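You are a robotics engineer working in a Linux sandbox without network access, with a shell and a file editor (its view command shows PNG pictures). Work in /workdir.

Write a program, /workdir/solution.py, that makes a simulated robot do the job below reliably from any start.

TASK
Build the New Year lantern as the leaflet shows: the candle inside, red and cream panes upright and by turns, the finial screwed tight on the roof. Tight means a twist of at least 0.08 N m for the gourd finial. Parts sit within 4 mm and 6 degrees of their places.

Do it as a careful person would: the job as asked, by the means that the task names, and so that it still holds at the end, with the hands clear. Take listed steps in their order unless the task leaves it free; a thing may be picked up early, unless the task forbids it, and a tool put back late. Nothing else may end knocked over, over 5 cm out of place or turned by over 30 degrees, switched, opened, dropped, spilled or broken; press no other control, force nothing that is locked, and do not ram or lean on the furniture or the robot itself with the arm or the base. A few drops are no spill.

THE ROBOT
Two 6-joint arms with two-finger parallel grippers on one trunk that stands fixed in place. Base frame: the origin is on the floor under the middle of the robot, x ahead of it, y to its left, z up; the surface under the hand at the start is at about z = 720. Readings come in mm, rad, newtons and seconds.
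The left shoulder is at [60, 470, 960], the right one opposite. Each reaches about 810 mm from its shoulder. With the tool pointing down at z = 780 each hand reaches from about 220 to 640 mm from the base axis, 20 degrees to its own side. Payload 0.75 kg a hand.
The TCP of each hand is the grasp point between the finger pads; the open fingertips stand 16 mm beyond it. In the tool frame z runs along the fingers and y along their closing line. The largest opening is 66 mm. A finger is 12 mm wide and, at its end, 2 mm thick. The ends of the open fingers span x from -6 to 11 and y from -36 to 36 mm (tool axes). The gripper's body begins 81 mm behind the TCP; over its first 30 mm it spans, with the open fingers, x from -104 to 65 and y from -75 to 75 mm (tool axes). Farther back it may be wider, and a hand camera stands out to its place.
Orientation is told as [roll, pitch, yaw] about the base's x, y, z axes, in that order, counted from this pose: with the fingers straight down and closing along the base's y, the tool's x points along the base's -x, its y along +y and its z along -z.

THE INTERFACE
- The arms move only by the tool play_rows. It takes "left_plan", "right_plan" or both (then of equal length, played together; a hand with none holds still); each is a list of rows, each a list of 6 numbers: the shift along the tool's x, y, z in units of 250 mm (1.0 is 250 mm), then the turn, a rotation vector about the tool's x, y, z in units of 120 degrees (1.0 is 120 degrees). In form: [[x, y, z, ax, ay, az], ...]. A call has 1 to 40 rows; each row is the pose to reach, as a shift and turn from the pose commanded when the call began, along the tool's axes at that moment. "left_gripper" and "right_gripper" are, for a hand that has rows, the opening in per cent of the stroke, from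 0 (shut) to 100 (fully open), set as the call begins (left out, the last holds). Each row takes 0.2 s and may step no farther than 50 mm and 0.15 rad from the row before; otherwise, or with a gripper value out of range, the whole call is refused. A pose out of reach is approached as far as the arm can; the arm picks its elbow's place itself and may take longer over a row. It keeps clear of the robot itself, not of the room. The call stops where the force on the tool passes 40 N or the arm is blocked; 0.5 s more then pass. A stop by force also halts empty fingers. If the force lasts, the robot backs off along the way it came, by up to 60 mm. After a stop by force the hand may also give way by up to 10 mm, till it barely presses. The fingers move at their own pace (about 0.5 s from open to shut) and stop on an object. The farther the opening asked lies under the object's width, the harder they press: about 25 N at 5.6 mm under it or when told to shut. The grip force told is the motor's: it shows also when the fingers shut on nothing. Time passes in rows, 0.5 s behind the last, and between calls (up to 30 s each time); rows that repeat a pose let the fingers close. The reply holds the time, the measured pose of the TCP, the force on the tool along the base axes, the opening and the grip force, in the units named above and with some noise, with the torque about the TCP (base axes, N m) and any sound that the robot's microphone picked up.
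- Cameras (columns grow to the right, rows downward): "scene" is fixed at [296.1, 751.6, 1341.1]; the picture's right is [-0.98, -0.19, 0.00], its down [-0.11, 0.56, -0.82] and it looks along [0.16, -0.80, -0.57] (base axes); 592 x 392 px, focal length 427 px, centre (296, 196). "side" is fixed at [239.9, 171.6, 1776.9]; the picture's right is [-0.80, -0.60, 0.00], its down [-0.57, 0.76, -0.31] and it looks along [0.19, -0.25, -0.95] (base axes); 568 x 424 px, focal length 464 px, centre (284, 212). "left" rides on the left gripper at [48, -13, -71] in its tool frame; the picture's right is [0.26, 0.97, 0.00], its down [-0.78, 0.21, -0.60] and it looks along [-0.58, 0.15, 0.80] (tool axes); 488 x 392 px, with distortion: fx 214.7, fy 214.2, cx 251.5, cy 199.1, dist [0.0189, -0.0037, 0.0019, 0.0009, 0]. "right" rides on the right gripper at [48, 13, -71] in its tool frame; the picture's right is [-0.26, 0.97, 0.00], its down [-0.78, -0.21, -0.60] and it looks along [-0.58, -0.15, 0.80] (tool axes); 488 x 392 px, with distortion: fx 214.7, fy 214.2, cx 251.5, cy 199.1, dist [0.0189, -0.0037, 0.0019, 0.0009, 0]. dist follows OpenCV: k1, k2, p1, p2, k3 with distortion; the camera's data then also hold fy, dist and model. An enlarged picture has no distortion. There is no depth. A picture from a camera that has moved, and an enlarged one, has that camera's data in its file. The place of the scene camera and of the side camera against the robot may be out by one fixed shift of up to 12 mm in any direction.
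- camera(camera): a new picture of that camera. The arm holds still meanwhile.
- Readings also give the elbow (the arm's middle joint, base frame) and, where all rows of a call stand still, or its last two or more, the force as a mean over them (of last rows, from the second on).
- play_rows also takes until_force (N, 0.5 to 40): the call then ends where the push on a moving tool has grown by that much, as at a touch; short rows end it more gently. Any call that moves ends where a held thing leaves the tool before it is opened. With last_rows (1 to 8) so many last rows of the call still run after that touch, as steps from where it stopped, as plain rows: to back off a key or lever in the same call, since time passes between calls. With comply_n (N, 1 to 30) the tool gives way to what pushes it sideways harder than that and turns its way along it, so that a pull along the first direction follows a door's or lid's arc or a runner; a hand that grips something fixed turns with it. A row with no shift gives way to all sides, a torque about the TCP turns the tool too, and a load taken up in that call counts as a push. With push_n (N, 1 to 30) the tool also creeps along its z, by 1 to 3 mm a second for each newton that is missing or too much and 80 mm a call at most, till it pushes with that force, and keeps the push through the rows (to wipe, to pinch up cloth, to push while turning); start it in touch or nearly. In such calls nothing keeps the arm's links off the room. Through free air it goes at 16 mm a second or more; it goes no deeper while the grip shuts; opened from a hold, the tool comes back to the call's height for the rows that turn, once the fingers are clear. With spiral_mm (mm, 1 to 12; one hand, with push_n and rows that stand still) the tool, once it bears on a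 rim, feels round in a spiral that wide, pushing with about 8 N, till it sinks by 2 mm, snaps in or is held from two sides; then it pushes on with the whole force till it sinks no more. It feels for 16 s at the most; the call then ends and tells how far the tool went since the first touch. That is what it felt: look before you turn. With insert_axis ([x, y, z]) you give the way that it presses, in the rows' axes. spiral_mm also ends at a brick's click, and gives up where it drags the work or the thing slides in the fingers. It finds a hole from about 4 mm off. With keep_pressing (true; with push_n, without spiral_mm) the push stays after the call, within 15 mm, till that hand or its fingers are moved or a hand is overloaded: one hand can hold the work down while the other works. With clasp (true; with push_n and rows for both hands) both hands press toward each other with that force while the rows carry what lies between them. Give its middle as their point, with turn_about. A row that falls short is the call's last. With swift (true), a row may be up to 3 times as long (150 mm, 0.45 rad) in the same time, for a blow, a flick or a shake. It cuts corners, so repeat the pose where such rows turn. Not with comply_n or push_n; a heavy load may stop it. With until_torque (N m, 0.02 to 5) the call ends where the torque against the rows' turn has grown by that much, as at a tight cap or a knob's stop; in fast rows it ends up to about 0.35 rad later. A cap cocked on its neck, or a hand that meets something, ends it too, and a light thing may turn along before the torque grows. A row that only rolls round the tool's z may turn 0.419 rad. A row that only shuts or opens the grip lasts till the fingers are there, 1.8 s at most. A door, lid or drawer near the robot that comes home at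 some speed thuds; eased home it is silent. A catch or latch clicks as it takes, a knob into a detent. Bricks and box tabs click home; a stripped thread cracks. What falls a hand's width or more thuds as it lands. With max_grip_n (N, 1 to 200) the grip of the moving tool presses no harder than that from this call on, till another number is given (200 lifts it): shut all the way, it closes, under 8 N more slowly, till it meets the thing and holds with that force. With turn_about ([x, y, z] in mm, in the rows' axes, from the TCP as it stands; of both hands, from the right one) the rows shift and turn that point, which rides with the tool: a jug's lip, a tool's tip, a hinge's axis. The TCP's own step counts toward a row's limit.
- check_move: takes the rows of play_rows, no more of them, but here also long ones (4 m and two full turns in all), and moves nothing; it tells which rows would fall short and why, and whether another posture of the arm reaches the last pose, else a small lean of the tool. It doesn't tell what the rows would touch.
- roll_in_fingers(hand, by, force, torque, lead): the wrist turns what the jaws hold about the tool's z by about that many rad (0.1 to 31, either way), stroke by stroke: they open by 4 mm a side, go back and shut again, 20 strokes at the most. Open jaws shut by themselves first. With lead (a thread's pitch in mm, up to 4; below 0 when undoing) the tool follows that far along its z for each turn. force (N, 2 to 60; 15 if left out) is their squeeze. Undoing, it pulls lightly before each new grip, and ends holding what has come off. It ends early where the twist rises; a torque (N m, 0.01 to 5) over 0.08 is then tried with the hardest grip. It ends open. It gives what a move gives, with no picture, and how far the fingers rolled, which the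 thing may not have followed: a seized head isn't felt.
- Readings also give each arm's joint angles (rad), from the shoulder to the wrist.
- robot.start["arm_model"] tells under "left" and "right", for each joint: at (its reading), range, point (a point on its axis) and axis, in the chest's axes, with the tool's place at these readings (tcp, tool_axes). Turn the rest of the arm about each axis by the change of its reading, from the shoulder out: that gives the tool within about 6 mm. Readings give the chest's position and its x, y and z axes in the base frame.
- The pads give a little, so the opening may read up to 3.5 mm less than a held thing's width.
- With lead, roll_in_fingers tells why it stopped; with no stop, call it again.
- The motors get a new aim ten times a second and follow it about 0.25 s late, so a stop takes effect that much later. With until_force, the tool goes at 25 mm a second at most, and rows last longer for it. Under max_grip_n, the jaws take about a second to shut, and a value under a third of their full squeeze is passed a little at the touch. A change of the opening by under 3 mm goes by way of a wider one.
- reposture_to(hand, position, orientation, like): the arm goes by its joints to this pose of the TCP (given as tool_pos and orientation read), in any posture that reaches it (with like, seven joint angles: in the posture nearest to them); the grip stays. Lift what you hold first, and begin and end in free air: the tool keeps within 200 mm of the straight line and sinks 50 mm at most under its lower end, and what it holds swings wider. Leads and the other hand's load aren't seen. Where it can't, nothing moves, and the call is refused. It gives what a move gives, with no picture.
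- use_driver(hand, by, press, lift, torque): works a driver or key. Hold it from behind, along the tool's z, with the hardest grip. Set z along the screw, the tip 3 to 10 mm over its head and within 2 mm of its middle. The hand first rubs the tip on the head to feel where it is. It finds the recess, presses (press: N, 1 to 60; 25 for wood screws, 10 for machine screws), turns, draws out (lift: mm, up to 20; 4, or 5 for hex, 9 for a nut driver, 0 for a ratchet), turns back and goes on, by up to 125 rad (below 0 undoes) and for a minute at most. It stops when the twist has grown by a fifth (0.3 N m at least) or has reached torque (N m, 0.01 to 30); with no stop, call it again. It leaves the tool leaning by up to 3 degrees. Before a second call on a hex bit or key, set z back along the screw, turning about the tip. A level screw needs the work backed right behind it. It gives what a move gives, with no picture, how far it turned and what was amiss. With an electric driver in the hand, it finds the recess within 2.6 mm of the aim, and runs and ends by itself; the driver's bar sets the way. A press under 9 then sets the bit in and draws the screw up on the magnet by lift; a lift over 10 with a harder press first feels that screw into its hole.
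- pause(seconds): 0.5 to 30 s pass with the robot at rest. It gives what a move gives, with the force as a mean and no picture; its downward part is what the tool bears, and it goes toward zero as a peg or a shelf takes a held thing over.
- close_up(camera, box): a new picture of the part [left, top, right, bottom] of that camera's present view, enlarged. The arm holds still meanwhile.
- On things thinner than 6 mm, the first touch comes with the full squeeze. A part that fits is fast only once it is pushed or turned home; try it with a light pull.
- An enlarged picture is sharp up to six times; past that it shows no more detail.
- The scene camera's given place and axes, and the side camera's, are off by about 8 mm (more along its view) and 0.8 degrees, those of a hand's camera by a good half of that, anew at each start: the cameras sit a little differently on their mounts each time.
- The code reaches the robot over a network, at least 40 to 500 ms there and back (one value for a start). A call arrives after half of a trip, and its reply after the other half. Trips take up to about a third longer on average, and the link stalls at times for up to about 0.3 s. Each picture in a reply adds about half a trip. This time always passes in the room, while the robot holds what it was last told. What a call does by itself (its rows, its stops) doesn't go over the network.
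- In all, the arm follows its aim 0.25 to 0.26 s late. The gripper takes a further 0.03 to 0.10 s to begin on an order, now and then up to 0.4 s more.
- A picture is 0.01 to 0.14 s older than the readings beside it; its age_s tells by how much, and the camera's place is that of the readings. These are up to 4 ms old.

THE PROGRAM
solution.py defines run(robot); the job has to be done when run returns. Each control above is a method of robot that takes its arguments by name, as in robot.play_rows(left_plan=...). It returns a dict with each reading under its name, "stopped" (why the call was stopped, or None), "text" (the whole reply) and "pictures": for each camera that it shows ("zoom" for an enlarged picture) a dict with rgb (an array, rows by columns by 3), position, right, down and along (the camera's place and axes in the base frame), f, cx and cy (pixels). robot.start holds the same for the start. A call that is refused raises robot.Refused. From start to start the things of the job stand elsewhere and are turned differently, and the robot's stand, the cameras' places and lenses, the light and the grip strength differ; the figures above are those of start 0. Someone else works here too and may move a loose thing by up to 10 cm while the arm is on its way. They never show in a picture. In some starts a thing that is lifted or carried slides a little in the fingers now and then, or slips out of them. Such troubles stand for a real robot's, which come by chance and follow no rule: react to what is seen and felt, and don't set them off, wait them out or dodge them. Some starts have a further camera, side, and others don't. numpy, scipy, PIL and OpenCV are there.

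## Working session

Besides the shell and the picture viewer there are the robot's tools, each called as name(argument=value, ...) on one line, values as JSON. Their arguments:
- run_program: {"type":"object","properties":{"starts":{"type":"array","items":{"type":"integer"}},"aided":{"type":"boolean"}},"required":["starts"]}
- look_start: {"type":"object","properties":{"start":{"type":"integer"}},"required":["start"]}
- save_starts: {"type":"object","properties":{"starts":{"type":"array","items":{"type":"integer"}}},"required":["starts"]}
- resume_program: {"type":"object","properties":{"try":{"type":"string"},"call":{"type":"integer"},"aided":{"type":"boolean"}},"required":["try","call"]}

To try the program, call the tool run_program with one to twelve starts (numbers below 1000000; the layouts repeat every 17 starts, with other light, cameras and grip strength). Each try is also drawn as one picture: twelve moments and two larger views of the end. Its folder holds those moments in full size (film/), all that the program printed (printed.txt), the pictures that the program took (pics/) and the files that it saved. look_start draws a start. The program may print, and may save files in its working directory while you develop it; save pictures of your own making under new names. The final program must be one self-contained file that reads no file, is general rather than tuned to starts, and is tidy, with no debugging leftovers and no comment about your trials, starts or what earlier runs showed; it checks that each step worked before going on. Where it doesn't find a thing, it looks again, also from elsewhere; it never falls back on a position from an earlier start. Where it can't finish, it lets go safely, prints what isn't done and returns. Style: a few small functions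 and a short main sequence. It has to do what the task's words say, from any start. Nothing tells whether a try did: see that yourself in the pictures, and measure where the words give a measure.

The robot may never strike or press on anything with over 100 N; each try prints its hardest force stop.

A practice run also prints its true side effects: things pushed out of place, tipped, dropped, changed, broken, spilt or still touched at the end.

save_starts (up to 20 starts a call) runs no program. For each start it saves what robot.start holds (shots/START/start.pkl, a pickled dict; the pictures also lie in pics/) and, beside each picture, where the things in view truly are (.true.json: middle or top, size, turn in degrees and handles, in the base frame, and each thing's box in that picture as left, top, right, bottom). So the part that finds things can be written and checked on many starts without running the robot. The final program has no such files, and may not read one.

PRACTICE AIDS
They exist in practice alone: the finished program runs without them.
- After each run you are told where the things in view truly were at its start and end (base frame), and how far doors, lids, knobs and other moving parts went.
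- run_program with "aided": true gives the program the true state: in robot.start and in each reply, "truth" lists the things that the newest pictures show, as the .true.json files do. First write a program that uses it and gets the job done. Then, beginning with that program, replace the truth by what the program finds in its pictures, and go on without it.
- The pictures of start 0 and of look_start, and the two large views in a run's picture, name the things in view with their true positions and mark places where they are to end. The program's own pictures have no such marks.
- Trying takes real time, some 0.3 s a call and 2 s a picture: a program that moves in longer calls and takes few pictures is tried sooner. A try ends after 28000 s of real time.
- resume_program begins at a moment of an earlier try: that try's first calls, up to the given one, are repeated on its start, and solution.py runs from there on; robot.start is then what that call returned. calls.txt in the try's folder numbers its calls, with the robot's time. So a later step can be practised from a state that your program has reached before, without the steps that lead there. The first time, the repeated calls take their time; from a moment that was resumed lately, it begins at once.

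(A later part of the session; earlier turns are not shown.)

run_program(starts=[0,4,5,6,7,13,10,16], aided=true)

```text
start 0: the program ran to its end; ended at 760 s after 257 calls; force stops 0; side effects: none; picture: runs/021_start0/film.png
truly, at the start (base frame, mm): lantern base middle [535.0, -50.0, 739.0], turned -90.0 degrees; lantern post middle [450.0, 365.0, 798.0], turned -90.0 degrees; lantern post middle [450.0, 325.0, 798.0], turned -90.0 degrees; lantern post middle [450.0, 285.0, 798.0], turned -90.0 degrees; lantern post middle [450.0, 245.0, 798.0], turned -90.0 degrees; lantern post middle [450.0, 205.0, 798.0], turned -90.0 degrees; lantern post middle [450.0, 165.0, 798.0], turned -90.0 degrees; lantern crown middle [605.0, 295.0, 742.0], turned -90.0 degrees; battery candle middle [520.0, 170.0, 761.0], turned -90.0 degrees; red lantern pane middle [442.0, -283.0, 787.0], turned -90.0 degrees; cream lantern pane middle [442.0, -447.0, 787.0], turned -90.0 degrees; red lantern pane middle [442.0, -365.0, 787.0], turned -90.0 degrees; cream lantern pane middle [495.0, -283.0, 787.0], turned -90.0 degrees; red lantern pane middle [501.0, -447.0, 787.0], turned -90.0 degrees; cream lantern pane middle [495.0, -365.0, 787.0], turned -90.0 degrees; lantern roof middle [616.0, -365.0, 765.0], turned -90.0 degrees
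truly, at the end (base frame, mm): lantern base middle [291.0, -78.0, 739.0], turned -31.0 degrees; lantern post middle [450.0, 365.0, 798.0], turned -90.0 degrees; lantern post middle [450.0, 325.0, 798.0], turned -90.0 degrees; lantern post middle [450.0, 285.0, 798.0], turned -90.0 degrees; lantern post middle [450.0, 245.0, 798.0], turned -90.0 degrees; lantern post middle [450.0, 205.0, 798.0], turned -90.0 degrees; lantern post middle [450.0, 165.0, 798.0], turned -90.0 degrees; lantern crown middle [605.0, 295.0, 742.0], turned -90.0 degrees; battery candle middle [520.0, 170.0, 761.0], turned -90.0 degrees; red lantern pane middle [319.0, -29.0, 802.0], turned 149.0 degrees; cream lantern pane middle [321.0, -133.0, 802.0], turned 29.0 degrees; red lantern pane middle [355.0, -79.0, 802.0], turned -91.0 degrees; cream lantern pane middle [263.0, -28.0, 802.0], turned -151.0 degrees; red lantern pane middle [260.0, -129.0, 802.0], turned -31.0 degrees; cream lantern pane middle [230.0, -78.0, 802.0], turned -91.0 degrees; lantern roof middle [616.0, -365.0, 765.0], turned -90.0 degrees

start 4: the program ran to its end; ended at 292 s after 160 calls; force stops 0; side effects: none; picture: runs/021_start4/film.png
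truly, at the start (base frame, mm): lantern base middle [535.0, 50.0, 739.0], turned -90.0 degrees; lantern post middle [450.0, 465.0, 798.0], turned -90.0 degrees; lantern post middle [450.0, 425.0, 798.0], turned -90.0 degrees; lantern post middle [450.0, 385.0, 798.0], turned -90.0 degrees; lantern post middle [450.0, 345.0, 798.0], turned -90.0 degrees; lantern post middle [450.0, 305.0, 798.0], turned -90.0 degrees; lantern post middle [450.0, 265.0, 798.0], turned -90.0 degrees; lantern crown middle [710.0, 403.0, 739.0], turned -161.0 degrees; battery candle middle [520.0, 270.0, 761.0], turned -90.0 degrees; red lantern pane middle [442.0, -183.0, 787.0], turned -90.0 degrees; cream lantern pane middle [442.0, -347.0, 787.0], turned -90.0 degrees; red lantern pane middle [442.0, -265.0, 787.0], turned -90.0 degrees; cream lantern pane middle [495.0, -183.0, 787.0], turned -90.0 degrees; red lantern pane middle [495.0, -347.0, 787.0], turned -90.0 degrees; cream lantern pane middle [495.0, -265.0, 787.0], turned -90.0 degrees; lantern roof middle [642.0, -327.0, 765.0], turned 16.0 degrees
truly, at the end (base frame, mm): lantern base middle [292.0, -63.0, 739.0], turned -117.0 degrees; lantern post middle [450.0, 465.0, 798.0], turned -90.0 degrees; lantern post middle [450.0, 425.0, 798.0], turned -90.0 degrees; lantern post middle [450.0, 385.0, 798.0], turned -90.0 degrees; lantern post middle [450.0, 345.0, 798.0], turned -90.0 degrees; lantern post middle [450.0, 305.0, 798.0], turned -90.0 degrees; lantern post middle [450.0, 265.0, 798.0], turned -90.0 degrees; lantern crown middle [710.0, 403.0, 739.0], turned -161.0 degrees; battery candle middle [520.0, 270.0, 761.0], turned -90.0 degrees; red lantern pane middle [338.0, -31.0, 802.0], turned 123.0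 degrees; cream lantern pane middle [441.0, -347.0, 787.0], turned -90.0 degrees; red lantern pane middle [287.0, -3.0, 802.0], turned -177.0 degrees; cream lantern pane middle [317.0, -58.0, 801.0], turned -126.0 degrees; red lantern pane middle [495.0, -347.0, 787.0], turned -90.0 degrees; cream lantern pane middle [495.0, -265.0, 787.0], turned -90.0 degrees; lantern roof middle [642.0, -327.0, 765.0], turned 16.0 degrees
panes: the base is not where it should be

start 5: the program ran to its end; ended at 831 s after 266 calls; force stops 0; side effects: none; picture: runs/021_start5/film.png
truly, at the start (base frame, mm): lantern base middle [334.0, 12.0, 739.0], turned 84.0 degrees; lantern post middle [450.0, 415.0, 798.0], turned -90.0 degrees; lantern post middle [450.0, 375.0, 798.0], turned -90.0 degrees; lantern post middle [450.0, 335.0, 798.0], turned -90.0 degrees; lantern post middle [450.0, 295.0, 798.0], turned -90.0 degrees; lantern post middle [450.0, 255.0, 798.0], turned -90.0 degrees; lantern post middle [450.0, 215.0, 798.0], turned -90.0 degrees; lantern crown middle [605.0, 345.0, 742.0], turned -90.0 degrees; battery candle middle [520.0, 220.0, 761.0], turned -90.0 degrees; red lantern pane middle [442.0, -233.0, 787.0], turned -90.0 degrees; cream lantern pane middle [442.0, -397.0, 787.0], turned -90.0 degrees; red lantern pane middle [442.0, -315.0, 787.0], turned -90.0 degrees; cream lantern pane middle [495.0, -233.0, 787.0], turned -90.0 degrees; red lantern pane middle [495.0, -397.0, 787.0], turned -90.0 degrees; cream lantern pane middle [495.0, -315.0, 787.0], turned -90.0 degrees; lantern roof middle [623.0, -354.0, 765.0], turned -85.0 degrees
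truly, at the end (base frame, mm): lantern base middle [292.0, -75.0, 739.0], turned 90.0 degrees; lantern post middle [450.0, 415.0, 798.0], turned -90.0 degrees; lantern post middle [450.0, 375.0, 798.0], turned -90.0 degrees; lantern post middle [450.0, 335.0, 798.0], turned -90.0 degrees; lantern post middle [450.0, 295.0, 798.0], turned -90.0 degrees; lantern post middle [450.0, 255.0, 798.0], turned -90.0 degrees; lantern post middle [450.0, 215.0, 798.0], turned -90.0 degrees; lantern crown middle [605.0, 345.0, 742.0], turned -90.0 degrees; battery candle middle [520.0, 220.0, 761.0], turned -90.0 degrees; red lantern pane middle [321.0, -26.0, 802.0], turned 150.0 degrees; cream lantern pane middle [325.0, -131.0, 802.0], turned -150.0 degrees; red lantern pane middle [356.0, -74.0, 802.0], turned -90.0 degrees; cream lantern pane middle [263.0, -21.0, 802.0], turned -150.0 degrees; red lantern pane middle [261.0, -129.0, 802.0], turned 150.0 degrees; cream lantern pane middle [232.0, -73.0, 802.0], turned -90.0 degrees; lantern roof middle [623.0, -354.0, 765.0], turned -85.0 degrees

start 6: the program ran to its end; ended at 791 s after 260 calls; force stops 0; side effects: none; picture: runs/021_start6/film.png
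truly, at the start (base frame, mm): lantern base middle [535.0, -50.0, 739.0], turned -90.0 degrees; lantern post middle [450.0, 365.0, 798.0], turned -90.0 degrees; lantern post middle [450.0, 325.0, 798.0], turned -90.0 degrees; lantern post middle [450.0, 285.0, 798.0], turned -90.0 degrees; lantern post middle [450.0, 245.0, 798.0], turned -90.0 degrees; lantern post middle [450.0, 205.0, 798.0], turned -90.0 degrees; lantern post middle [450.0, 165.0, 798.0], turned -90.0 degrees; lantern crown middle [674.0, 359.0, 739.0], turned -101.0 degrees; battery candle middle [520.0, 170.0, 761.0], turned -90.0 degrees; red lantern pane middle [442.0, -283.0, 787.0], turned -90.0 degrees; cream lantern pane middle [442.0, -447.0, 787.0], turned -90.0 degrees; red lantern pane middle [442.0, -365.0, 787.0], turned -90.0 degrees; cream lantern pane middle [495.0, -283.0, 787.0], turned -90.0 degrees; red lantern pane middle [501.0, -447.0, 787.0], turned -90.0 degrees; cream lantern pane middle [495.0, -365.0, 787.0], turned -90.0 degrees; lantern roof middle [616.0, -365.0, 765.0], turned -90.0 degrees
truly, at the end (base frame, mm): lantern base middle [288.0, -73.0, 739.0], turned -14.0 degrees; lantern post middle [450.0, 365.0, 798.0], turned -90.0 degrees; lantern post middle [450.0, 325.0, 798.0], turned -90.0 degrees; lantern post middle [450.0, 285.0, 798.0], turned -90.0 degrees; lantern post middle [450.0, 245.0, 798.0], turned -90.0 degrees; lantern post middle [450.0, 205.0, 798.0], turned -90.0 degrees; lantern post middle [450.0, 165.0, 798.0], turned -90.0 degrees; lantern crown middle [674.0, 359.0, 739.0], turned -101.0 degrees; battery candle middle [520.0, 170.0, 761.0], turned -90.0 degrees; red lantern pane middle [304.0, -15.0, 802.0], turned 166.0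 degrees; cream lantern pane middle [332.0, -118.0, 802.0], turned -134.0 degrees; red lantern pane middle [347.0, -57.0, 802.0], turned -74.0 degrees; cream lantern pane middle [246.0, -33.0, 802.0], turned -134.0 degrees; red lantern pane middle [271.0, -135.0, 802.0], turned 166.0 degrees; cream lantern pane middle [230.0, -89.0, 802.0], turned -74.0 degrees; lantern roof middle [616.0, -365.0, 765.0], turned -90.0 degrees

start 7: the program ran to its end; ended at 788 s after 258 calls; force stops 0; side effects: none; picture: runs/021_start7/film.png
truly, at the start (base frame, mm): lantern base middle [339.0, 9.0, 739.0], turned -38.0 degrees; lantern post middle [450.0, 415.0, 798.0], turned -90.0 degrees; lantern post middle [450.0, 375.0, 798.0], turned -90.0 degrees; lantern post middle [450.0, 335.0, 798.0], turned -90.0 degrees; lantern post middle [450.0, 295.0, 798.0], turned -90.0 degrees; lantern post middle [450.0, 255.0, 798.0], turned -90.0 degrees; lantern post middle [450.0, 215.0, 798.0], turned -90.0 degrees; lantern crown middle [664.0, 374.0, 741.0], turned 82.0 degrees; battery candle middle [520.0, 220.0, 761.0], turned -90.0 degrees; red lantern pane middle [442.0, -233.0, 787.0], turned -90.0 degrees; cream lantern pane middle [442.0, -397.0, 787.0], turned -90.0 degrees; red lantern pane middle [442.0, -315.0, 787.0], turned -90.0 degrees; cream lantern pane middle [495.0, -233.0, 787.0], turned -90.0 degrees; red lantern pane middle [495.0, -397.0, 787.0], turned -90.0 degrees; cream lantern pane middle [495.0, -315.0, 787.0], turned -90.0 degrees; lantern roof middle [638.0, -346.0, 765.0], turned 154.0 degrees
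truly, at the end (base frame, mm): lantern base middle [283.0, -76.0, 739.0], turned -30.0 degrees; lantern post middle [450.0, 415.0, 798.0], turned -90.0 degrees; lantern post middle [450.0, 375.0, 798.0], turned -90.0 degrees; lantern post middle [450.0, 335.0, 798.0], turned -90.0 degrees; lantern post middle [450.0, 295.0, 798.0], turned -90.0 degrees; lantern post middle [450.0, 255.0, 798.0], turned -90.0 degrees; lantern post middle [450.0, 215.0, 798.0], turned -90.0 degrees; lantern crown middle [664.0, 374.0, 741.0], turned 82.0 degrees; battery candle middle [520.0, 220.0, 761.0], turned -90.0 degrees; red lantern pane middle [314.0, -24.0, 802.0], turned 150.0 degrees; cream lantern pane middle [313.0, -129.0, 802.0], turned -150.0 degrees; red lantern pane middle [345.0, -77.0, 802.0], turned -90.0 degrees; cream lantern pane middle [253.0, -24.0, 802.0], turned -150.0 degrees; red lantern pane middle [252.0, -132.0, 802.0], turned 150.0 degrees; cream lantern pane middle [223.0, -75.0, 802.0], turned -90.0 degrees; lantern roof middle [638.0, -346.0, 765.0], turned 154.0 degrees

start 13: the program ran to its end; ended at 818 s after 271 calls; force stops 0; side effects: none; picture: runs/021_start13/film.png
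truly, at the start (base frame, mm): lantern base middle [535.0, 0.0, 739.0], turned -90.0 degrees; lantern post middle [450.0, 415.0, 798.0], turned -90.0 degrees; lantern post middle [450.0, 375.0, 798.0], turned -90.0 degrees; lantern post middle [450.0, 335.0, 798.0], turned -90.0 degrees; lantern post middle [450.0, 295.0, 798.0], turned -90.0 degrees; lantern post middle [450.0, 255.0, 798.0], turned -90.0 degrees; lantern post middle [450.0, 215.0, 798.0], turned -90.0 degrees; lantern crown middle [605.0, 345.0, 742.0], turned -90.0 degrees; battery candle middle [520.0, 220.0, 761.0], turned -90.0 degrees; red lantern pane middle [442.0, -233.0, 787.0], turned -90.0 degrees; cream lantern pane middle [442.0, -397.0, 787.0], turned -90.0 degrees; red lantern pane middle [442.0, -315.0, 787.0], turned -90.0 degrees; cream lantern pane middle [495.0, -233.0, 787.0], turned -90.0 degrees; red lantern pane middle [495.0, -397.0, 787.0], turned -90.0 degrees; cream lantern pane middle [495.0, -315.0, 787.0], turned -90.0 degrees; lantern roof middle [641.0, -328.0, 765.0], turned -172.0 degrees
truly, at the end (base frame, mm): lantern base middle [288.0, -73.0, 739.0], turned 15.0 degrees; lantern post middle [450.0, 415.0, 798.0], turned -90.0 degrees; lantern post middle [450.0, 375.0, 798.0], turned -90.0 degrees; lantern post middle [450.0, 335.0, 798.0], turned -90.0 degrees; lantern post middle [450.0, 295.0, 798.0], turned -90.0 degrees; lantern post middle [450.0, 255.0, 798.0], turned -90.0 degrees; lantern post middle [450.0, 215.0, 798.0], turned -90.0 degrees; lantern crown middle [605.0, 345.0, 742.0], turned -90.0 degrees; battery candle middle [520.0, 220.0, 761.0], turned -90.0 degrees; red lantern pane middle [332.0, -31.0, 802.0], turned 135.0 degrees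; cream lantern pane middle [232.0, -58.0, 802.0], turned -105.0 degrees; red lantern pane middle [273.0, -12.0, 802.0], turned -165.0 degrees; cream lantern pane middle [347.0, -87.0, 802.0], turned -105.0 degrees; red lantern pane middle [246.0, -116.0, 802.0], turned -45.0 degrees; cream lantern pane middle [304.0, -132.0, 802.0], turned -165.0 degrees; lantern roof middle [641.0, -328.0, 765.0], turned -172.0 degrees

start 10: the program ran to its end; ended at 783 s after 267 calls; force stops 0; side effects: none; picture: runs/021_start10/film.png
truly, at the start (base frame, mm): lantern base middle [535.0, 50.0, 739.0], turned -90.0 degrees; lantern post middle [450.0, 465.0, 798.0], turned -90.0 degrees; lantern post middle [450.0, 425.0, 798.0], turned -90.0 degrees; lantern post middle [450.0, 385.0, 798.0], turned -90.0 degrees; lantern post middle [450.0, 345.0, 798.0], turned -90.0 degrees; lantern post middle [450.0, 305.0, 798.0], turned -90.0 degrees; lantern post middle [450.0, 265.0, 798.0], turned -90.0 degrees; lantern crown middle [605.0, 395.0, 742.0], turned -90.0 degrees; battery candle middle [520.0, 270.0, 761.0], turned -90.0 degrees; red lantern pane middle [442.0, -183.0, 787.0], turned -90.0 degrees; cream lantern pane middle [442.0, -347.0, 787.0], turned -90.0 degrees; red lantern pane middle [442.0, -265.0, 787.0], turned -90.0 degrees; cream lantern pane middle [495.0, -183.0, 787.0], turned -90.0 degrees; red lantern pane middle [495.0, -347.0, 787.0], turned -90.0 degrees; cream lantern pane middle [495.0, -265.0, 787.0], turned -90.0 degrees; lantern roof middle [643.0, -300.0, 765.0], turned 90.0 degrees
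truly, at the end (base frame, mm): lantern base middle [291.0, -69.0, 739.0], turned -119.0 degrees; lantern post middle [450.0, 465.0, 798.0], turned -90.0 degrees; lantern post middle [450.0, 425.0, 798.0], turned -90.0 degrees; lantern post middle [450.0, 385.0, 798.0], turned -90.0 degrees; lantern post middle [450.0, 345.0, 798.0], turned -90.0 degrees; lantern post middle [450.0, 305.0, 798.0], turned -90.0 degrees; lantern post middle [450.0, 265.0, 798.0], turned -90.0 degrees; lantern crown middle [605.0, 395.0, 742.0], turned -90.0 degrees; battery candle middle [520.0, 270.0, 761.0], turned -90.0 degrees; red lantern pane middle [345.0, -36.0, 802.0], turned 121.0 degrees; cream lantern pane middle [239.0, -39.0, 802.0], turned -119.0 degrees; red lantern pane middle [291.0, -10.0, 802.0], turned -179.0 degrees; cream lantern pane middle [348.0, -100.0, 802.0], turned -119.0 degrees; red lantern pane middle [237.0, -100.0, 802.0], turned -59.0 degrees; cream lantern pane middle [292.0, -133.0, 802.0], turned -179.0 degrees; lantern roof middle [643.0, -300.0, 765.0], turned 90.0 degrees

start 16: the program ran to its end; ended at 282 s after 167 calls; force stops 0; side effects: none; picture: runs/021_start16/film.png
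truly, at the start (base frame, mm): lantern base middle [343.0, -11.0, 739.0], turned 163.0 degrees; lantern post middle [450.0, 465.0, 798.0], turned -90.0 degrees; lantern post middle [450.0, 425.0, 798.0], turned -90.0 degrees; lantern post middle [450.0, 385.0, 798.0], turned -90.0 degrees; lantern post middle [450.0, 345.0, 798.0], turned -90.0 degrees; lantern post middle [450.0, 305.0, 798.0], turned -90.0 degrees; lantern post middle [450.0, 265.0, 798.0], turned -90.0 degrees; lantern crown middle [605.0, 395.0, 742.0], turned -90.0 degrees; battery candle middle [520.0, 270.0, 761.0], turned -90.0 degrees; red lantern pane middle [442.0, -183.0, 787.0], turned -90.0 degrees; cream lantern pane middle [442.0, -347.0, 787.0], turned -90.0 degrees; red lantern pane middle [442.0, -265.0, 787.0], turned -90.0 degrees; cream lantern pane middle [495.0, -183.0, 787.0], turned -90.0 degrees; red lantern pane middle [495.0, -347.0, 787.0], turned -90.0 degrees; cream lantern pane middle [495.0, -265.0, 787.0], turned -90.0 degrees; lantern roof middle [627.0, -307.0, 765.0], turned -166.0 degrees
truly, at the end (base frame, mm): lantern base middle [293.0, -43.0, 739.0], turned -175.0 degrees; lantern post middle [450.0, 465.0, 798.0], turned -90.0 degrees; lantern post middle [450.0, 425.0, 798.0], turned -90.0 degrees; lantern post middle [450.0, 385.0, 798.0], turned -90.0 degrees; lantern post middle [450.0, 345.0, 798.0], turned -90.0 degrees; lantern post middle [450.0, 305.0, 798.0], turned -90.0 degrees; lantern post middle [450.0, 265.0, 798.0], turned -90.0 degrees; lantern crown middle [605.0, 395.0, 742.0], turned -90.0 degrees; battery candle middle [520.0, 270.0, 761.0], turned -90.0 degrees; red lantern pane middle [288.0, 21.0, 802.0], turned -175.0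 degrees; cream lantern pane middle [442.0, -347.0, 787.0], turned -90.0 degrees; red lantern pane middle [342.0, -8.0, 802.0], turned -55.0 degrees; cream lantern pane middle [495.0, -184.0, 787.0], turned -90.0 degrees; red lantern pane middle [495.0, -347.0, 787.0], turned -90.0 degrees; cream lantern pane middle [495.0, -265.0, 787.0], turned -90.0 degrees; lantern roof middle [627.0, -307.0, 765.0], turned -166.0 degrees
panes: the cream pane does not go in
```

```bash
cd /workdir; for s in 0 4 5 6 7 13 10 16; do echo "=== $s"; grep -h "PANE\|SURVEY\|FAILED" runs/021_start$s/log.txt | cut -c1-420; done
```

```text
=== 0
[87 154 282] PANE 1 red pane9 foot 1.0 z 0.5 lean -4.6 middle -4.0
[110 196 355] PANE 2 red pane8 foot -0.6 z 0.5 lean 3.3 middle 2.9
[137 241 433] PANE 3 cream pane13 foot 0.5 z 0.5 lean -2.9 middle -2.7
[159 280 496] PANE 0 cream pane11 foot 0.7 z 2.3 lean -0.6 middle 0.0
[185 325 550] PANE 1 cream pane12 foot -0.0 z 0.5 lean -0.2 middle -0.3
[210 374 608] PANE 2 red pane10 foot -0.2 z -0.0 lean -0.5 middle -0.7
[214 382 619] SURVEY a [('red pane8', 'foot -0.5 z 0.8 lean 3.7 middle 3.6'), ('red pane9', 'foot 1.1 z 0.7 lean -4.8 middle -4.0'), ('red pane10', 'foot 0.2 z 0.2 lean -0.7 middle -0.6'), ('cream pane11', 'foot 0.1 z 1.5 lean 1.9 middle 2.2'), ('cream pane12', 'foot 0.1 z 0.4 lean 0.1 middle 0.2'), ('cream pane13', 'foot 0.5 z 0.7 lean -3.3 middle -3.1')]
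[224 540 733] SURVEY b [('red pane8', 'foot -0.4 z 0.7 lean 3.8 middle 3.7'), ('red pane9', 'foot 1.2 z 0.7 lean -4.7 middle -3.8'), ('red pane10', 'foot 0.3 z 0.2 lean -0.9 middle -0.6'), ('cream pane11', 'foot -0.1 z 1.0 lean 2.1 middle 2.1'), ('cream pane12', 'foot 0.1 z 0.3 lean 0.0 middle 0.1'), ('cream pane13', 'foot 0.6 z 0.6 lean -3.3 middle -3.0')]
[234 699 874] SURVEY c [('red pane8', 'foot -0.4 z 0.6 lean 3.7 middle 3.6'), ('red pane9', 'foot 1.3 z 0.5 lean -4.8 middle -3.9'), ('red pane10', 'foot 0.3 z 0.2 lean -0.8 middle -0.6'), ('cream pane11', 'foot -0.2 z 0.8 lean 2.2 middle 2.2'), ('cream pane12', 'foot 0.1 z 0.2 lean 0.0 middle 0.1'), ('cream pane13', 'foot 0.5 z 0.6 lean -3.3 middle -3.1')]
=== 4
[87 157 285] PANE 2 red pane9 foot -0.1 z 0.1 lean 1.9 middle 2.0
[115 212 385] PANE 3 red pane8 foot 0.1 z 0.0 lean 0.6 middle 0.7
[139 252 457] PANE 0 cream pane13 foot -0.6 z 0.3 lean 3.7 middle 3.4
[153 270 501] FAILED Traceback (most recent call last):
=== 5
[87 174 303] PANE 1 red pane9 foot 1.1 z 0.5 lean -4.6 middle -3.9
[111 223 387] PANE 2 red pane8 foot -0.6 z 0.7 lean 2.7 middle 2.3
[143 281 482] PANE 3 cream pane12 foot 0.3 z 0.4 lean 0.7 middle 1.1
[169 329 539] PANE 0 cream pane11 foot -0.5 z 0.7 lean 3.7 middle 3.5
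[195 380 597] PANE 1 cream pane13 foot -0.3 z 0.7 lean -0.2 middle -0.5
[219 431 664] PANE 2 red pane10 foot -0.7 z 0.4 lean 1.6 middle 1.0
[223 441 676] SURVEY a [('red pane8', 'foot -0.5 z 0.6 lean 3.3 middle 3.0'), ('red pane9', 'foot 1.1 z 0.5 lean -4.7 middle -4.0'), ('red pane10', 'foot 0.0 z 0.3 lean 1.1 middle 1.2'), ('cream pane11', 'foot -0.9 z 0.8 lean 4.5 middle 3.9'), ('cream pane12', 'foot 0.4 z 0.5 lean -0.2 middle 0.2'), ('cream pane13', 'foot -0.1 z 0.6 lean -0.3 middle -0.4')]
[233 603 815] SURVEY b [('red pane8', 'foot -0.4 z 0.6 lean 3.2 middle 3.1'), ('red pane9', 'foot 1.1 z 0.6 lean -4.7 middle -4.0'), ('red pane10', 'foot 0.3 z 0.4 lean 1.0 middle 1.4'), ('cream pane11', 'foot -1.3 z 0.9 lean 4.7 middle 3.8'), ('cream pane12', 'foot 0.3 z 0.5 lean -0.1 middle 0.1'), ('cream pane13', 'foot -0.1 z 0.5 lean -0.3 middle -0.4')]
[243 763 933] SURVEY c [('red pane8', 'foot -0.5 z 0.6 lean 3.3 middle 3.1'), ('red pane9', 'foot 1.1 z 0.6 lean -4.7 middle -4.0'), ('red pane10', 'foot 0.5 z 0.4 lean 1.0 middle 1.6'), ('cream pane11', 'foot -1.5 z 1.1 lean 4.9 middle 3.8'), ('cream pane12', 'foot 0.2 z 0.6 lean -0.2 middle 0.0'), ('cream pane13', 'foot -0.1 z 0.5 lean -0.3 middle -0.4')]
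=== 6
[87 170 296] PANE 2 red pane9 foot 0.3 z 0.5 lean 1.3 middle 1.7
[115 220 382] PANE 3 red pane8 foot 0.1 z 0.5 lean 0.7 middle 0.8
[138 261 449] PANE 0 cream pane12 foot 0.1 z 0.4 lean -1.9 middle -1.9
[164 306 517] PANE 1 cream pane11 foot 0.2 z 0.5 lean 2.0 middle 2.3
[187 349 565] PANE 2 cream pane13 foot 0.0 z 0.6 lean -0.2 middle -0.1
[213 399 625] PANE 3 red pane10 foot -1.0 z 0.4 lean 4.2 middle 3.6
[217 408 636] SURVEY a [('red pane8', 'foot -0.0 z 0.5 lean 0.1 middle 0.1'), ('red pane9', 'foot 0.4 z 0.3 lean -0.3 middle 0.0'), ('red pane10', 'foot -0.6 z 0.2 lean 4.0 middle 3.7'), ('cream pane11', 'foot -0.3 z 0.6 lean 2.7 middle 2.6'), ('cream pane12', 'foot 0.3 z 0.4 lean -2.5 middle -2.4'), ('cream pane13', 'foot -0.1 z 0.3 lean -0.3 middle -0.3')]
[227 567 755] SURVEY b [('red pane8', 'foot -0.1 z 0.5 lean 0.1 middle -0.0'), ('red pane9', 'foot 0.4 z 0.3 lean -0.5 middle -0.1'), ('red pane10', 'foot -0.5 z 0.2 lean 4.1 middle 3.9'), ('cream pane11', 'foot -0.4 z 0.7 lean 2.8 middle 2.6'), ('cream pane12', 'foot 0.3 z 0.4 lean -2.6 middle -2.5'), ('cream pane13', 'foot -0.1 z 0.2 lean -0.2 middle -0.3')]
[237 727 889] SURVEY c [('red pane8', 'foot -0.3 z 0.5 lean 0.1 middle -0.2'), ('red pane9', 'foot 0.1 z 0.3 lean -0.5 middle -0.4'), ('red pane10', 'foot -0.3 z 0.3 lean 4.1 middle 4.1'), ('cream pane11', 'foot -0.3 z 0.8 lean 2.8 middle 2.7'), ('cream pane12', 'foot 0.2 z 0.4 lean -2.6 middle -2.6'), ('cream pane13', 'foot 0.0 z 0.3 lean -0.2 middle -0.2')]
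=== 7
[89 167 294] PANE 3 red pane9 foot 0.2 z 0.4 lean -0.0 middle 0.2
[113 211 377] PANE 0 red pane8 foot 0.4 z 0.5 lean 0.1 middle 0.4
[137 255 455] PANE 1 cream pane13 foot -0.2 z 0.5 lean 0.1 middle -0.1
[160 296 526] PANE 2 cream pane11 foot -0.1 z 0.4 lean -0.4 middle -0.6
[188 346 591] PANE 3 cream pane12 foot -0.3 z 0.5 lean -0.1 middle -0.4
[211 394 649] PANE 0 red pane10 foot -1.0 z 0.3 lean 3.8 middle 3.1
[215 403 660] SURVEY a [('red pane8', 'foot 0.3 z 0.5 lean 0.1 middle 0.4'), ('red pane9', 'foot 0.6 z 0.6 lean -0.5 middle 0.1'), ('red pane10', 'foot -0.5 z 0.3 lean 3.5 middle 3.3'), ('cream pane11', 'foot 0.2 z 0.5 lean 0.3 middle 0.5'), ('cream pane12', 'foot -0.2 z 0.5 lean -0.2 middle -0.4'), ('cream pane13', 'foot -0.1 z 0.6 lean -0.2 middle -0.4')]
[225 563 775] SURVEY b [('red pane8', 'foot 0.2 z 0.4 lean 0.2 middle 0.4'), ('red pane9', 'foot 0.7 z 0.5 lean -0.5 middle 0.1'), ('red pane10', 'foot -0.3 z 0.3 lean 3.4 middle 3.4'), ('cream pane11', 'foot 0.0 z 0.5 lean 0.4 middle 0.4'), ('cream pane12', 'foot -0.2 z 0.4 lean -0.3 middle -0.5'), ('cream pane13', 'foot -0.1 z 0.6 lean -0.3 middle -0.4')]
[235 722 922] SURVEY c [('red pane8', 'foot 0.2 z 0.3 lean 0.2 middle 0.5'), ('red pane9', 'foot 0.8 z 0.4 lean -0.6 middle 0.1'), ('red pane10', 'foot -0.2 z 0.3 lean 3.5 middle 3.5'), ('cream pane11', 'foot 0.3 z 0.5 lean 0.3 middle 0.6'), ('cream pane12', 'foot -0.2 z 0.3 lean -0.3 middle -0.5'), ('cream pane13', 'foot -0.2 z 0.5 lean -0.3 middle -0.5')]
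=== 13
[89 177 318] PANE 1 red pane9 foot 0.7 z -0.1 lean -1.2 middle -0.6
[112 224 404] PANE 2 red pane8 foot 0.6 z 0.3 lean 1.7 middle 2.4
[139 271 484] PANE 3 cream pane13 foot -0.1 z 0.5 lean 0.3 middle 0.2
[174 328 579] PANE 0 cream pane11 foot 0.4 z 0.4 lean -2.2 middle -2.0
[199 375 634] PANE 1 cream pane12 foot 0.5 z 0.4 lean 0.1 middle 0.6
[222 422 698] PANE 2 red pane10 foot 0.3 z 0.4 lean -0.3 middle -0.0
[226 431 709] SURVEY a [('red pane8', 'foot 0.4 z 0.4 lean 1.9 middle 2.5'), ('red pane9', 'foot 0.4 z 0.4 lean -0.3 middle 0.1'), ('red pane10', 'foot 0.3 z 0.4 lean -0.3 middle -0.0'), ('cream pane11', 'foot 0.5 z 0.5 lean -2.3 middle -2.0'), ('cream pane12', 'foot 0.4 z 0.4 lean 0.2 middle 0.6'), ('cream pane13', 'foot -0.4 z 0.6 lean 0.3 middle -0.0')]
[236 591 850] SURVEY b [('red pane8', 'foot 0.4 z 0.4 lean 1.9 middle 2.5'), ('red pane9', 'foot -0.0 z 0.4 lean -0.1 middle -0.1'), ('red pane10', 'foot 0.3 z 0.3 lean -0.3 middle 0.0'), ('cream pane11', 'foot 0.5 z 0.6 lean -2.3 middle -1.9'), ('cream pane12', 'foot 0.3 z 0.4 lean 0.2 middle 0.5'), ('cream pane13', 'foot -0.6 z 0.7 lean 0.3 middle -0.3')]
[246 750 980] SURVEY c [('red pane8', 'foot 0.3 z 0.4 lean 1.8 middle 2.3'), ('red pane9', 'foot -0.2 z 0.4 lean -0.1 middle -0.2'), ('red pane10', 'foot 0.3 z 0.3 lean -0.2 middle 0.0'), ('cream pane11', 'foot 0.4 z 0.5 lean -2.3 middle -2.0'), ('cream pane12', 'foot 0.4 z 0.4 lean 0.2 middle 0.7'), ('cream pane13', 'foot -0.7 z 0.7 lean 0.4 middle -0.3')]
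=== 10
[94 168 307] PANE 2 red pane10 foot -0.1 z 0.2 lean 1.8 middle 1.8
[122 222 400] PANE 3 red pane8 foot 0.8 z 0.3 lean -2.1 middle -1.5
[146 262 466] PANE 0 cream pane13 foot -0.9 z 0.4 lean 4.6 middle 4.1
[171 305 525] PANE 1 cream pane11 foot 0.0 z 0.3 lean -0.3 middle -0.3
[192 346 571] PANE 2 cream pane12 foot -0.9 z 0.3 lean 4.7 middle 4.2
[218 394 630] PANE 3 red pane9 foot -0.2 z 0.5 lean 1.9 middle 1.9
[222 401 639] SURVEY a [('red pane8', 'foot 0.6 z 0.6 lean -1.9 middle -1.5'), ('red pane9', 'foot 0.1 z 0.6 lean 2.0 middle 2.2'), ('red pane10', 'foot -0.1 z 0.9 lean 2.0 middle 2.0'), ('cream pane11', 'foot -0.1 z 0.5 lean -0.4 middle -0.5'), ('cream pane12', 'foot -0.3 z 0.6 lean 4.5 middle 4.5'), ('cream pane13', 'foot -0.8 z 0.9 lean 4.6 middle 4.2')]
[232 561 760] SURVEY b [('red pane8', 'foot 0.6 z 0.5 lean -1.9 middle -1.5'), ('red pane9', 'foot 0.0 z 0.6 lean 1.9 middle 2.1'), ('red pane10', 'foot -0.3 z 0.8 lean 2.1 middle 1.9'), ('cream pane11', 'foot -0.1 z 0.4 lean -0.4 middle -0.5'), ('cream pane12', 'foot -0.4 z 0.6 lean 4.4 middle 4.4'), ('cream pane13', 'foot -0.9 z 0.9 lean 4.6 middle 4.1')]
[242 719 889] SURVEY c [('red pane8', 'foot 0.4 z 0.5 lean -2.0 middle -1.7'), ('red pane9', 'foot -0.0 z 0.5 lean 2.0 middle 2.1'), ('red pane10', 'foot -0.4 z 0.7 lean 2.1 middle 1.8'), ('cream pane11', 'foot -0.3 z 0.4 lean -0.4 middle -0.7'), ('cream pane12', 'foot -0.2 z 0.6 lean 4.5 middle 4.7'), ('cream pane13', 'foot -0.8 z 0.8 lean 4.7 middle 4.3')]
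=== 16
[86 154 280] PANE 2 red pane9 foot 0.9 z 0.4 lean -1.8 middle -1.0
[113 200 368] PANE 3 red pane8 foot -0.3 z 0.2 lean -0.5 middle -0.8
[157 261 504] FAILED Traceback (most recent call last):
```

```bash
cd /workdir && cat dev/hooks.py
```

```text
# ================================================================ DEV HOOKS
import pickle, time, os, sys
np.set_printoptions(precision=2, suppress=True, linewidth=200)
_LOG = open('log.txt', 'w'); _N = [0, 0]; _TRUTH = {}; _CLOCK = [0]
def _real():
    os.utime('log.txt'); return os.path.getmtime('log.txt') - _T0
_T0 = os.path.getmtime('log.txt')
def log(*a):
    print('[%d %.0f %.0f]' % (_N[0], _CLOCK[0], _real()), *a, file=_LOG, flush=True)
def wrap(a, period=2 * np.pi): return (a + period / 2) % period - period / 2
def six(e): return '%s %s' % (e[:3].round(1), (e[3:] / DEG).round(1))
class Spy:
    def __init__(s, r): s.r = r; s.start = r.start; s.Refused = r.Refused
    def __getattr__(s, k):
        if k in ('r',) or k.startswith('__'): raise AttributeError(k)
        f = getattr(s.r, k)
        def g(**kw):
            out = f(**kw); _N[0] += 1; _CLOCK[0] = out.get('clock', _CLOCK[0])
            if out.get('truth'):
                _TRUTH['last'] = out['truth']
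                with open('truth.pkl', 'ab') as fh: pickle.dump((_N[0], _CLOCK[0], out['truth']), fh)
            if out.get('stopped'): log('STOPPED', k, out['stopped'])
            if k not in ('close_up', 'camera'):
                t = out['text']
                for line in t.split('\n'):
                    if line and 'joints allow' not in line and not line.startswith(('clock', 'left_', 'right_', 'chest', 'truth')): log('   text:', line[:300])
            return out
        return g
def bgr(v): return (255 * (np.clip(v.image[:, :, ::-1], 0, 255) / 255.) ** 0.7).astype(np.uint8)
os.makedirs('ov', exist_ok=True)
_track, _last = track, {}
def track(view, shape, T, spread, blockers):
    out = _track(view, shape, T, spread, blockers)
    _last.update(view=view, shape=shape, T=T, spread=spread, blockers=blockers, out=out)
    return out
def overlay(tag):
    v, out = _last['view'], _last['out']; im = bgr(v)
    line = Outline(v, _last['shape'], out[0], _last['blockers'])
    for q in line.uv: cv2.circle(im, (int(q[0] * 16), int(q[1] * 16)), 10, (0, 255, 0), -1, cv2.LINE_AA, 4)
    cv2.putText(im, '%d %s %.2f' % (_N[0], tag, out[1]), (4, 385), 0, .55, (0, 0, 0), 3); cv2.putText(im, '%d %s %.2f' % (_N[0], tag, out[1]), (4, 385), 0, .55, (0, 255, 255), 1)
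    _N[1] += 1; cv2.imwrite('ov/%04d_%d.jpg' % (_N[0], _N[1]), im, [1, 88])
    with open('fits.pkl', 'ab') as f:
        pickle.dump(dict(n=_N[0], tag=tag, T=_last['T'], spread=_last['spread'], out=out, bl=[(getattr(b[0], 'tag', None), b[1], b[2]) for b in _last['blockers']]), f)
    return line.amount
_gs = gripper_shape
def gripper_shape(o, c=0):
    s = _gs(o, c); s.tag = ('grip', o, c); return s
for _k in BASE, CANDLE, POST, RED, CREAM, CROWN, ROOF, FINIAL: _k.shape.tag = _k.name
RACK.tag = 'rack'
def wrapm(cls, name):
    def deco(f):
        old = getattr(cls, name)
        setattr(cls, name, lambda *a, **k: f(old, *a, **k))
    return deco
def nm(s, t): return '%s%d' % (t.kind.name, s.things.index(t))
@wrapm(Scene, 'measure')
def _(old, s, arm, view, thing, *a, **k):
    sc = old(s, arm, view, thing, *a, **k); am = overlay(arm.side[0] + ' ' + nm(s, thing))
    log('    measure', arm.side[0], nm(s, thing), 'score %.2f amount %d f %d' % (sc, am, view.f), 'moved', six(between(_last['T'], _last['out'][0])), 'sd', six(np.sqrt(np.diag(_last['spread']))))
    return sc
@wrapm(Scene, 'look_at_fingers')
def _(old, s, arm):
    ok = old(s, arm); overlay('fingers'); log('fingers', arm.side, '%.2f' % _last['out'][1], arm.camera.T[:3, 3]); return ok
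@wrapm(Scene, 'confirm')
def _(old, s, arm, thing, T):
    n = _N[0]; ok = old(s, arm, thing, T)
    if _N[0] > n: overlay('confirm %s %s' % (thing.kind.name, ok)); log('  confirm', thing.kind.name, T[:3, 3], ok, '%.2f' % _last['out'][1], thing.pose[:3, 3] if ok else '')
    return ok
@wrapm(Scene, 'guesses')
def _(old, s, arm, view, kind):
    g = old(s, arm, view, kind); log(' guesses', arm.side, kind.name, len(g), np.array([x[0] for x in g[:8]])); return g
@wrapm(Cell, 'travel')
def _(old, s, arm, B, *a, **k):
    t = time.process_time(); old(s, arm, B, *a, **k); log('  travel', arm.side[0], B[:3, 3].round(), 'err', six(between(B, arm.pose)), 'q', arm.links.read, 'cpu %.1f' % (time.process_time() - t))
def truth(*names):
    for t in _TRUTH.get('last', []):
        if not names or any(n in t['name'] for n in names): log('      TRUE', t['name'], t['centre'], 'yaw', t['yaw'], 'tilt', t['tilt'], t['foot_top_z'])
def report(s):
    for t in s.things:
        if t.found: log('   thing', nm(s, t), apply(t.pose, [0, 0, t.shape.ball[0][2]]).round(1), 'foot %.1f yaw %.1f lean %.1f' % (t.pose[2, 3], heading(t.pose[:, 0]) / DEG, lean(t.pose) / DEG))
        else: log('   MISSING', nm(s, t))
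def dump(s):
    F = s.known.frames; ix = lambda f: None if f is None else F.index(f)
    st = dict(P=s.known.P, start=_START[0], n=_N[0], extra={k: v for k, v in s.__dict__.items() if isinstance(v, (int, float, str, np.ndarray))},
              frames=[dict(errors=f.errors, read=f.read) if isinstance(f, Links) else dict(T=f.T, parent=ix(f.parent)) for f in F],
              things=[(t.found, t.rack is not None) for t in s.things], more=[dict(origin=t.origin, seat=t.seat, tries=t.tries, done=t.done) for t in s.things],
              arms=[dict(sag=a.sag, play=a.play, command=a.command, told=a.told, width=a.width, held=ix(a.held), reply={k: v for k, v in a.reply.items() if k != 'pictures'}) for a in s.arms])
    pickle.dump(st, open('state_%d.pkl' % _N[0], 'wb')); log('STATE saved', _N[0])
_START = [None]
def restore(robot, path):
    st = pickle.load(open(path, 'rb')); robot.start = _START[0] = st['start']; s = Job(robot); F = s.known.frames; _N[0] = st['n']
    s.known.P = st['P']; s.__dict__.update(st['extra'])
    for f, d in zip(F, st['frames']):
        f.__dict__.update(d)
        if 'parent' in d: f.parent = None if d['parent'] is None else F[d['parent']]
    for t, (found, rack) in zip(s.things, st['things']): t.found, t.rack = found, t.kind.rack if rack else None
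    for t, d in zip(s.things, st.get('more', ())): t.__dict__.update(d)
    for a, d in zip(s.arms, st['arms']):
        a.__dict__.update(d); a.held = None if d['held'] is None else F[d['held']]
    return s
def fresh(robot):
    st = dict(robot.start); st['pictures'] = {k: dict(v, rgb=v['rgb'][:8, :8]) for k, v in st['pictures'].items()}; _START[0] = st
    return Job(robot)
@wrapm(Hands, 'steer')
def _(old, s, arm, host, target, watch, *a, **k):
    moving = arm.held or arm.hand
    def w():
        m0 = between(host.pose @ target, moving.pose); ok = bool(watch()); log('   steer', arm.side[0], nm(s, host), ok, 'before', six(m0), 'after', six(between(host.pose @ target, moving.pose))); return ok
    r = old(s, arm, host, target, w, *a, **k); log('  steered', r); return r
@wrapm(Arm, 'grip')
def _(old, a, o, **k):
    T = a.pose; r = old(a, o, **k); log('  grip', a.side[0], o, 'width', a.width, 'force', a.reply[a.side + '_finger_force'], 'moved', six(between(T, a.pose))); return r
@wrapm(Hands, 'lift')
def _(old, s, arm, thing, G, h):
    r = old(s, arm, thing, G, h); log('  lifted', nm(s, thing), r, 'pad in thing', apply(inv(thing.T), PAD), 'lean %.1f' % (lean(thing.pose) / DEG)); return r
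@wrapm(Hands, 'lower')
def _(old, s, arm, host, seat, depth):
    r = old(s, arm, host, seat, depth); log('  pressed', r, six(between(host.pose @ seat, arm.held.pose)), 'force', arm.reply[arm.side + '_ft_force']); return r
@wrapm(Hands, 'take')
def _(old, s, arm, t, plan, *a):
    log('TAKE', nm(s, t), 'at', t.pose[:3, 3], 'cost %.2f' % plan.cost)
    if plan.cost < np.inf: log('  plan', arm.side[0], 'tilt %.0f z %.0f' % (180 - lean(plan.grasp) / DEG, apply(plan.grasp, PAD)[2]), 'q', arm.joints(t.pose @ plan.grasp), 'goal', plan.goal[:3, 3], arm.joints(plan.goal @ plan.grasp))
    return old(s, arm, t, plan, *a)
@wrapm(Job, 'fit_in')
def _(old, s, arm, thing, host, seat, *a, **k):
    if thing.done: return True
    log('FIT', nm(s, thing)); r = old(s, arm, thing, host, seat, *a, **k)
    log('FITTED', r, nm(s, thing), 'at', apply(thing.pose, [0, 0, thing.shape.ball[0][2]]), 'in host', thing.T[:3, 3], 'off %.1f' % length((thing.T - seat)[:2, 3]), 'lean %.1f' % (lean(thing.T) / DEG))
    near(apply(thing.pose, thing.shape.ball[0])); truth('base'); dump(s); return r
def near(p):
    t = min(_TRUTH.get('last', []), key=lambda t: length(p - t['centre']), default=None)
    if t: log('      TRUE', t['name'], t['centre'], 'yaw', t['yaw'], 'tilt', t['tilt'], t['foot_top_z'])
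@wrapm(Job, 'carry_out')
def _(old, s, step):
    import traceback
    def logged():
        try: step()
        except Exception: log('FAILED', traceback.format_exc()); dump(s); raise
    logged.__name__ = step.__name__
    log('STEP', step.__name__); r = old(s, logged); dump(s); audit(s, step.__name__)
    if not r or step.__name__ in ('get_ready', 'withdraw'): report(s)
    return r
def audit(s, tag):
    if not _TRUTH: return
    s.robot.camera(camera='scene'); tt = _TRUTH['last']; b = [t for t in tt if 'base' in t['name']]
    if b and tag not in ('get_ready', 'draw_base_near'):
        c = np.array(b[0]['centre'][:2]); log('AUDIT', tag, 'base', b[0]['centre'], b[0]['yaw'], [(t['name'].replace('lantern ', ''), round(length(t['centre'][:2] - c), 1), t['centre'][2], t['tilt']) for t in tt if length(t['centre'][:2] - c) < 80 and t is not b[0]])
def steps(job, names):
    for name in names:
        if not job.carry_out(getattr(job, name)): break
@wrapm(Arm, 'follow')
def _(old, a, path, *ar, **k):
    d = dict(side=a.side, n=_N[0], q0=a.links.read.copy(), path=np.array([a.links.reading(q) for q in path]), sag=a.sag.copy(), play=a.play.copy(), free=k.get('free', True), held=a.held and a.held.kind.name, c0=inverse(inv(a.shoulder) @ a.command))
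    r = old(a, path, *ar, **k); d.update(q1=a.links.read.copy(), stopped=r)
    with open('moves.pkl', 'ab') as f: pickle.dump(d, f)
    if len(path) < 12: log('     move', a.side[0], len(path), 'by', ((d['path'][-1] - d['q0']) * 1e3).round(), 'miss', ((d['q1'] - d['path'][-1]) * 1e3).round(1))
    return r
@wrapm(Hands, 'attempt')
def _(old, s, action, arm, thing, *a):
    def act(*a):
        try: return action(*a)
        except Slipped as e:
            log('SLIPPED', e, nm(s, thing), 'believed', thing.pose[:3, 3], 'width', arm.width); print('SLIPPED', nm(s, thing), _N[0]); dump(s); raise
    return old(s, act, arm, thing, *a)
@wrapm(Hands, 'find_again')
def _(old, s, arm, thing):
    log('FIND AGAIN', nm(s, thing), thing.pose[:3, 3]); print('FIND AGAIN', nm(s, thing), _N[0]); old(s, arm, thing); log('FOUND AGAIN', thing.pose[:3, 3])
@wrapm(Scene, 'search')
def _(old, s, arm, kinds):
    dump(s); return old(s, arm, kinds)
@wrapm(Hands, 'leave')
def _(old, s, arm, thing, host, seat):
    log('  release at', six(between(host.pose @ seat, thing.pose))); r = old(s, arm, thing, host, seat)
    log('  left', r, six(between(seat, thing.T)), 'middle', apply(inv(seat) @ thing.T, thing.shape.ball[0][2] * Z) - thing.shape.ball[0][2] * Z); return r
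@wrapm(Arm, 'roll')
def _(old, a, angle, *ar, **k):
    q = a.links.read[5]; old(a, angle, *ar, **k); r = a.reply
    log('    roll %.2f q6 %.3f -> %.3f lag %.1f' % (angle, q, a.links.read[5], 1e3 * wrap(inverse(inv(a.shoulder) @ a.command)[5] - a.links.read[5])), 'torque', r['right_wrist_torque'], 'force', r['right_ft_force'], 'w', a.width, 'grip', r['right_finger_force'])
@wrapm(Job, 'finial_height')
def _(old, s, arm):
    z = old(s, arm); log('FINIAL on roof', s.finial.T[:3, 3], 'lean %.1f' % (lean(s.finial.T) / DEG), 'hand', apply(inv(s.roof.pose), arm.pose[:3, 3]), 'roof', six(between(pose(9 * Z), s.roof.T)), 'base yaw %.1f' % (heading(s.base.pose[:, 0]) / DEG)); truth('base', 'roof'); return z
ALL = ['get_ready', 'draw_base_near', 'put_candle', 'put_posts', 'put_panes', 'put_crown', 'put_roof', 'fetch_finial', 'put_finial', 'withdraw']
```

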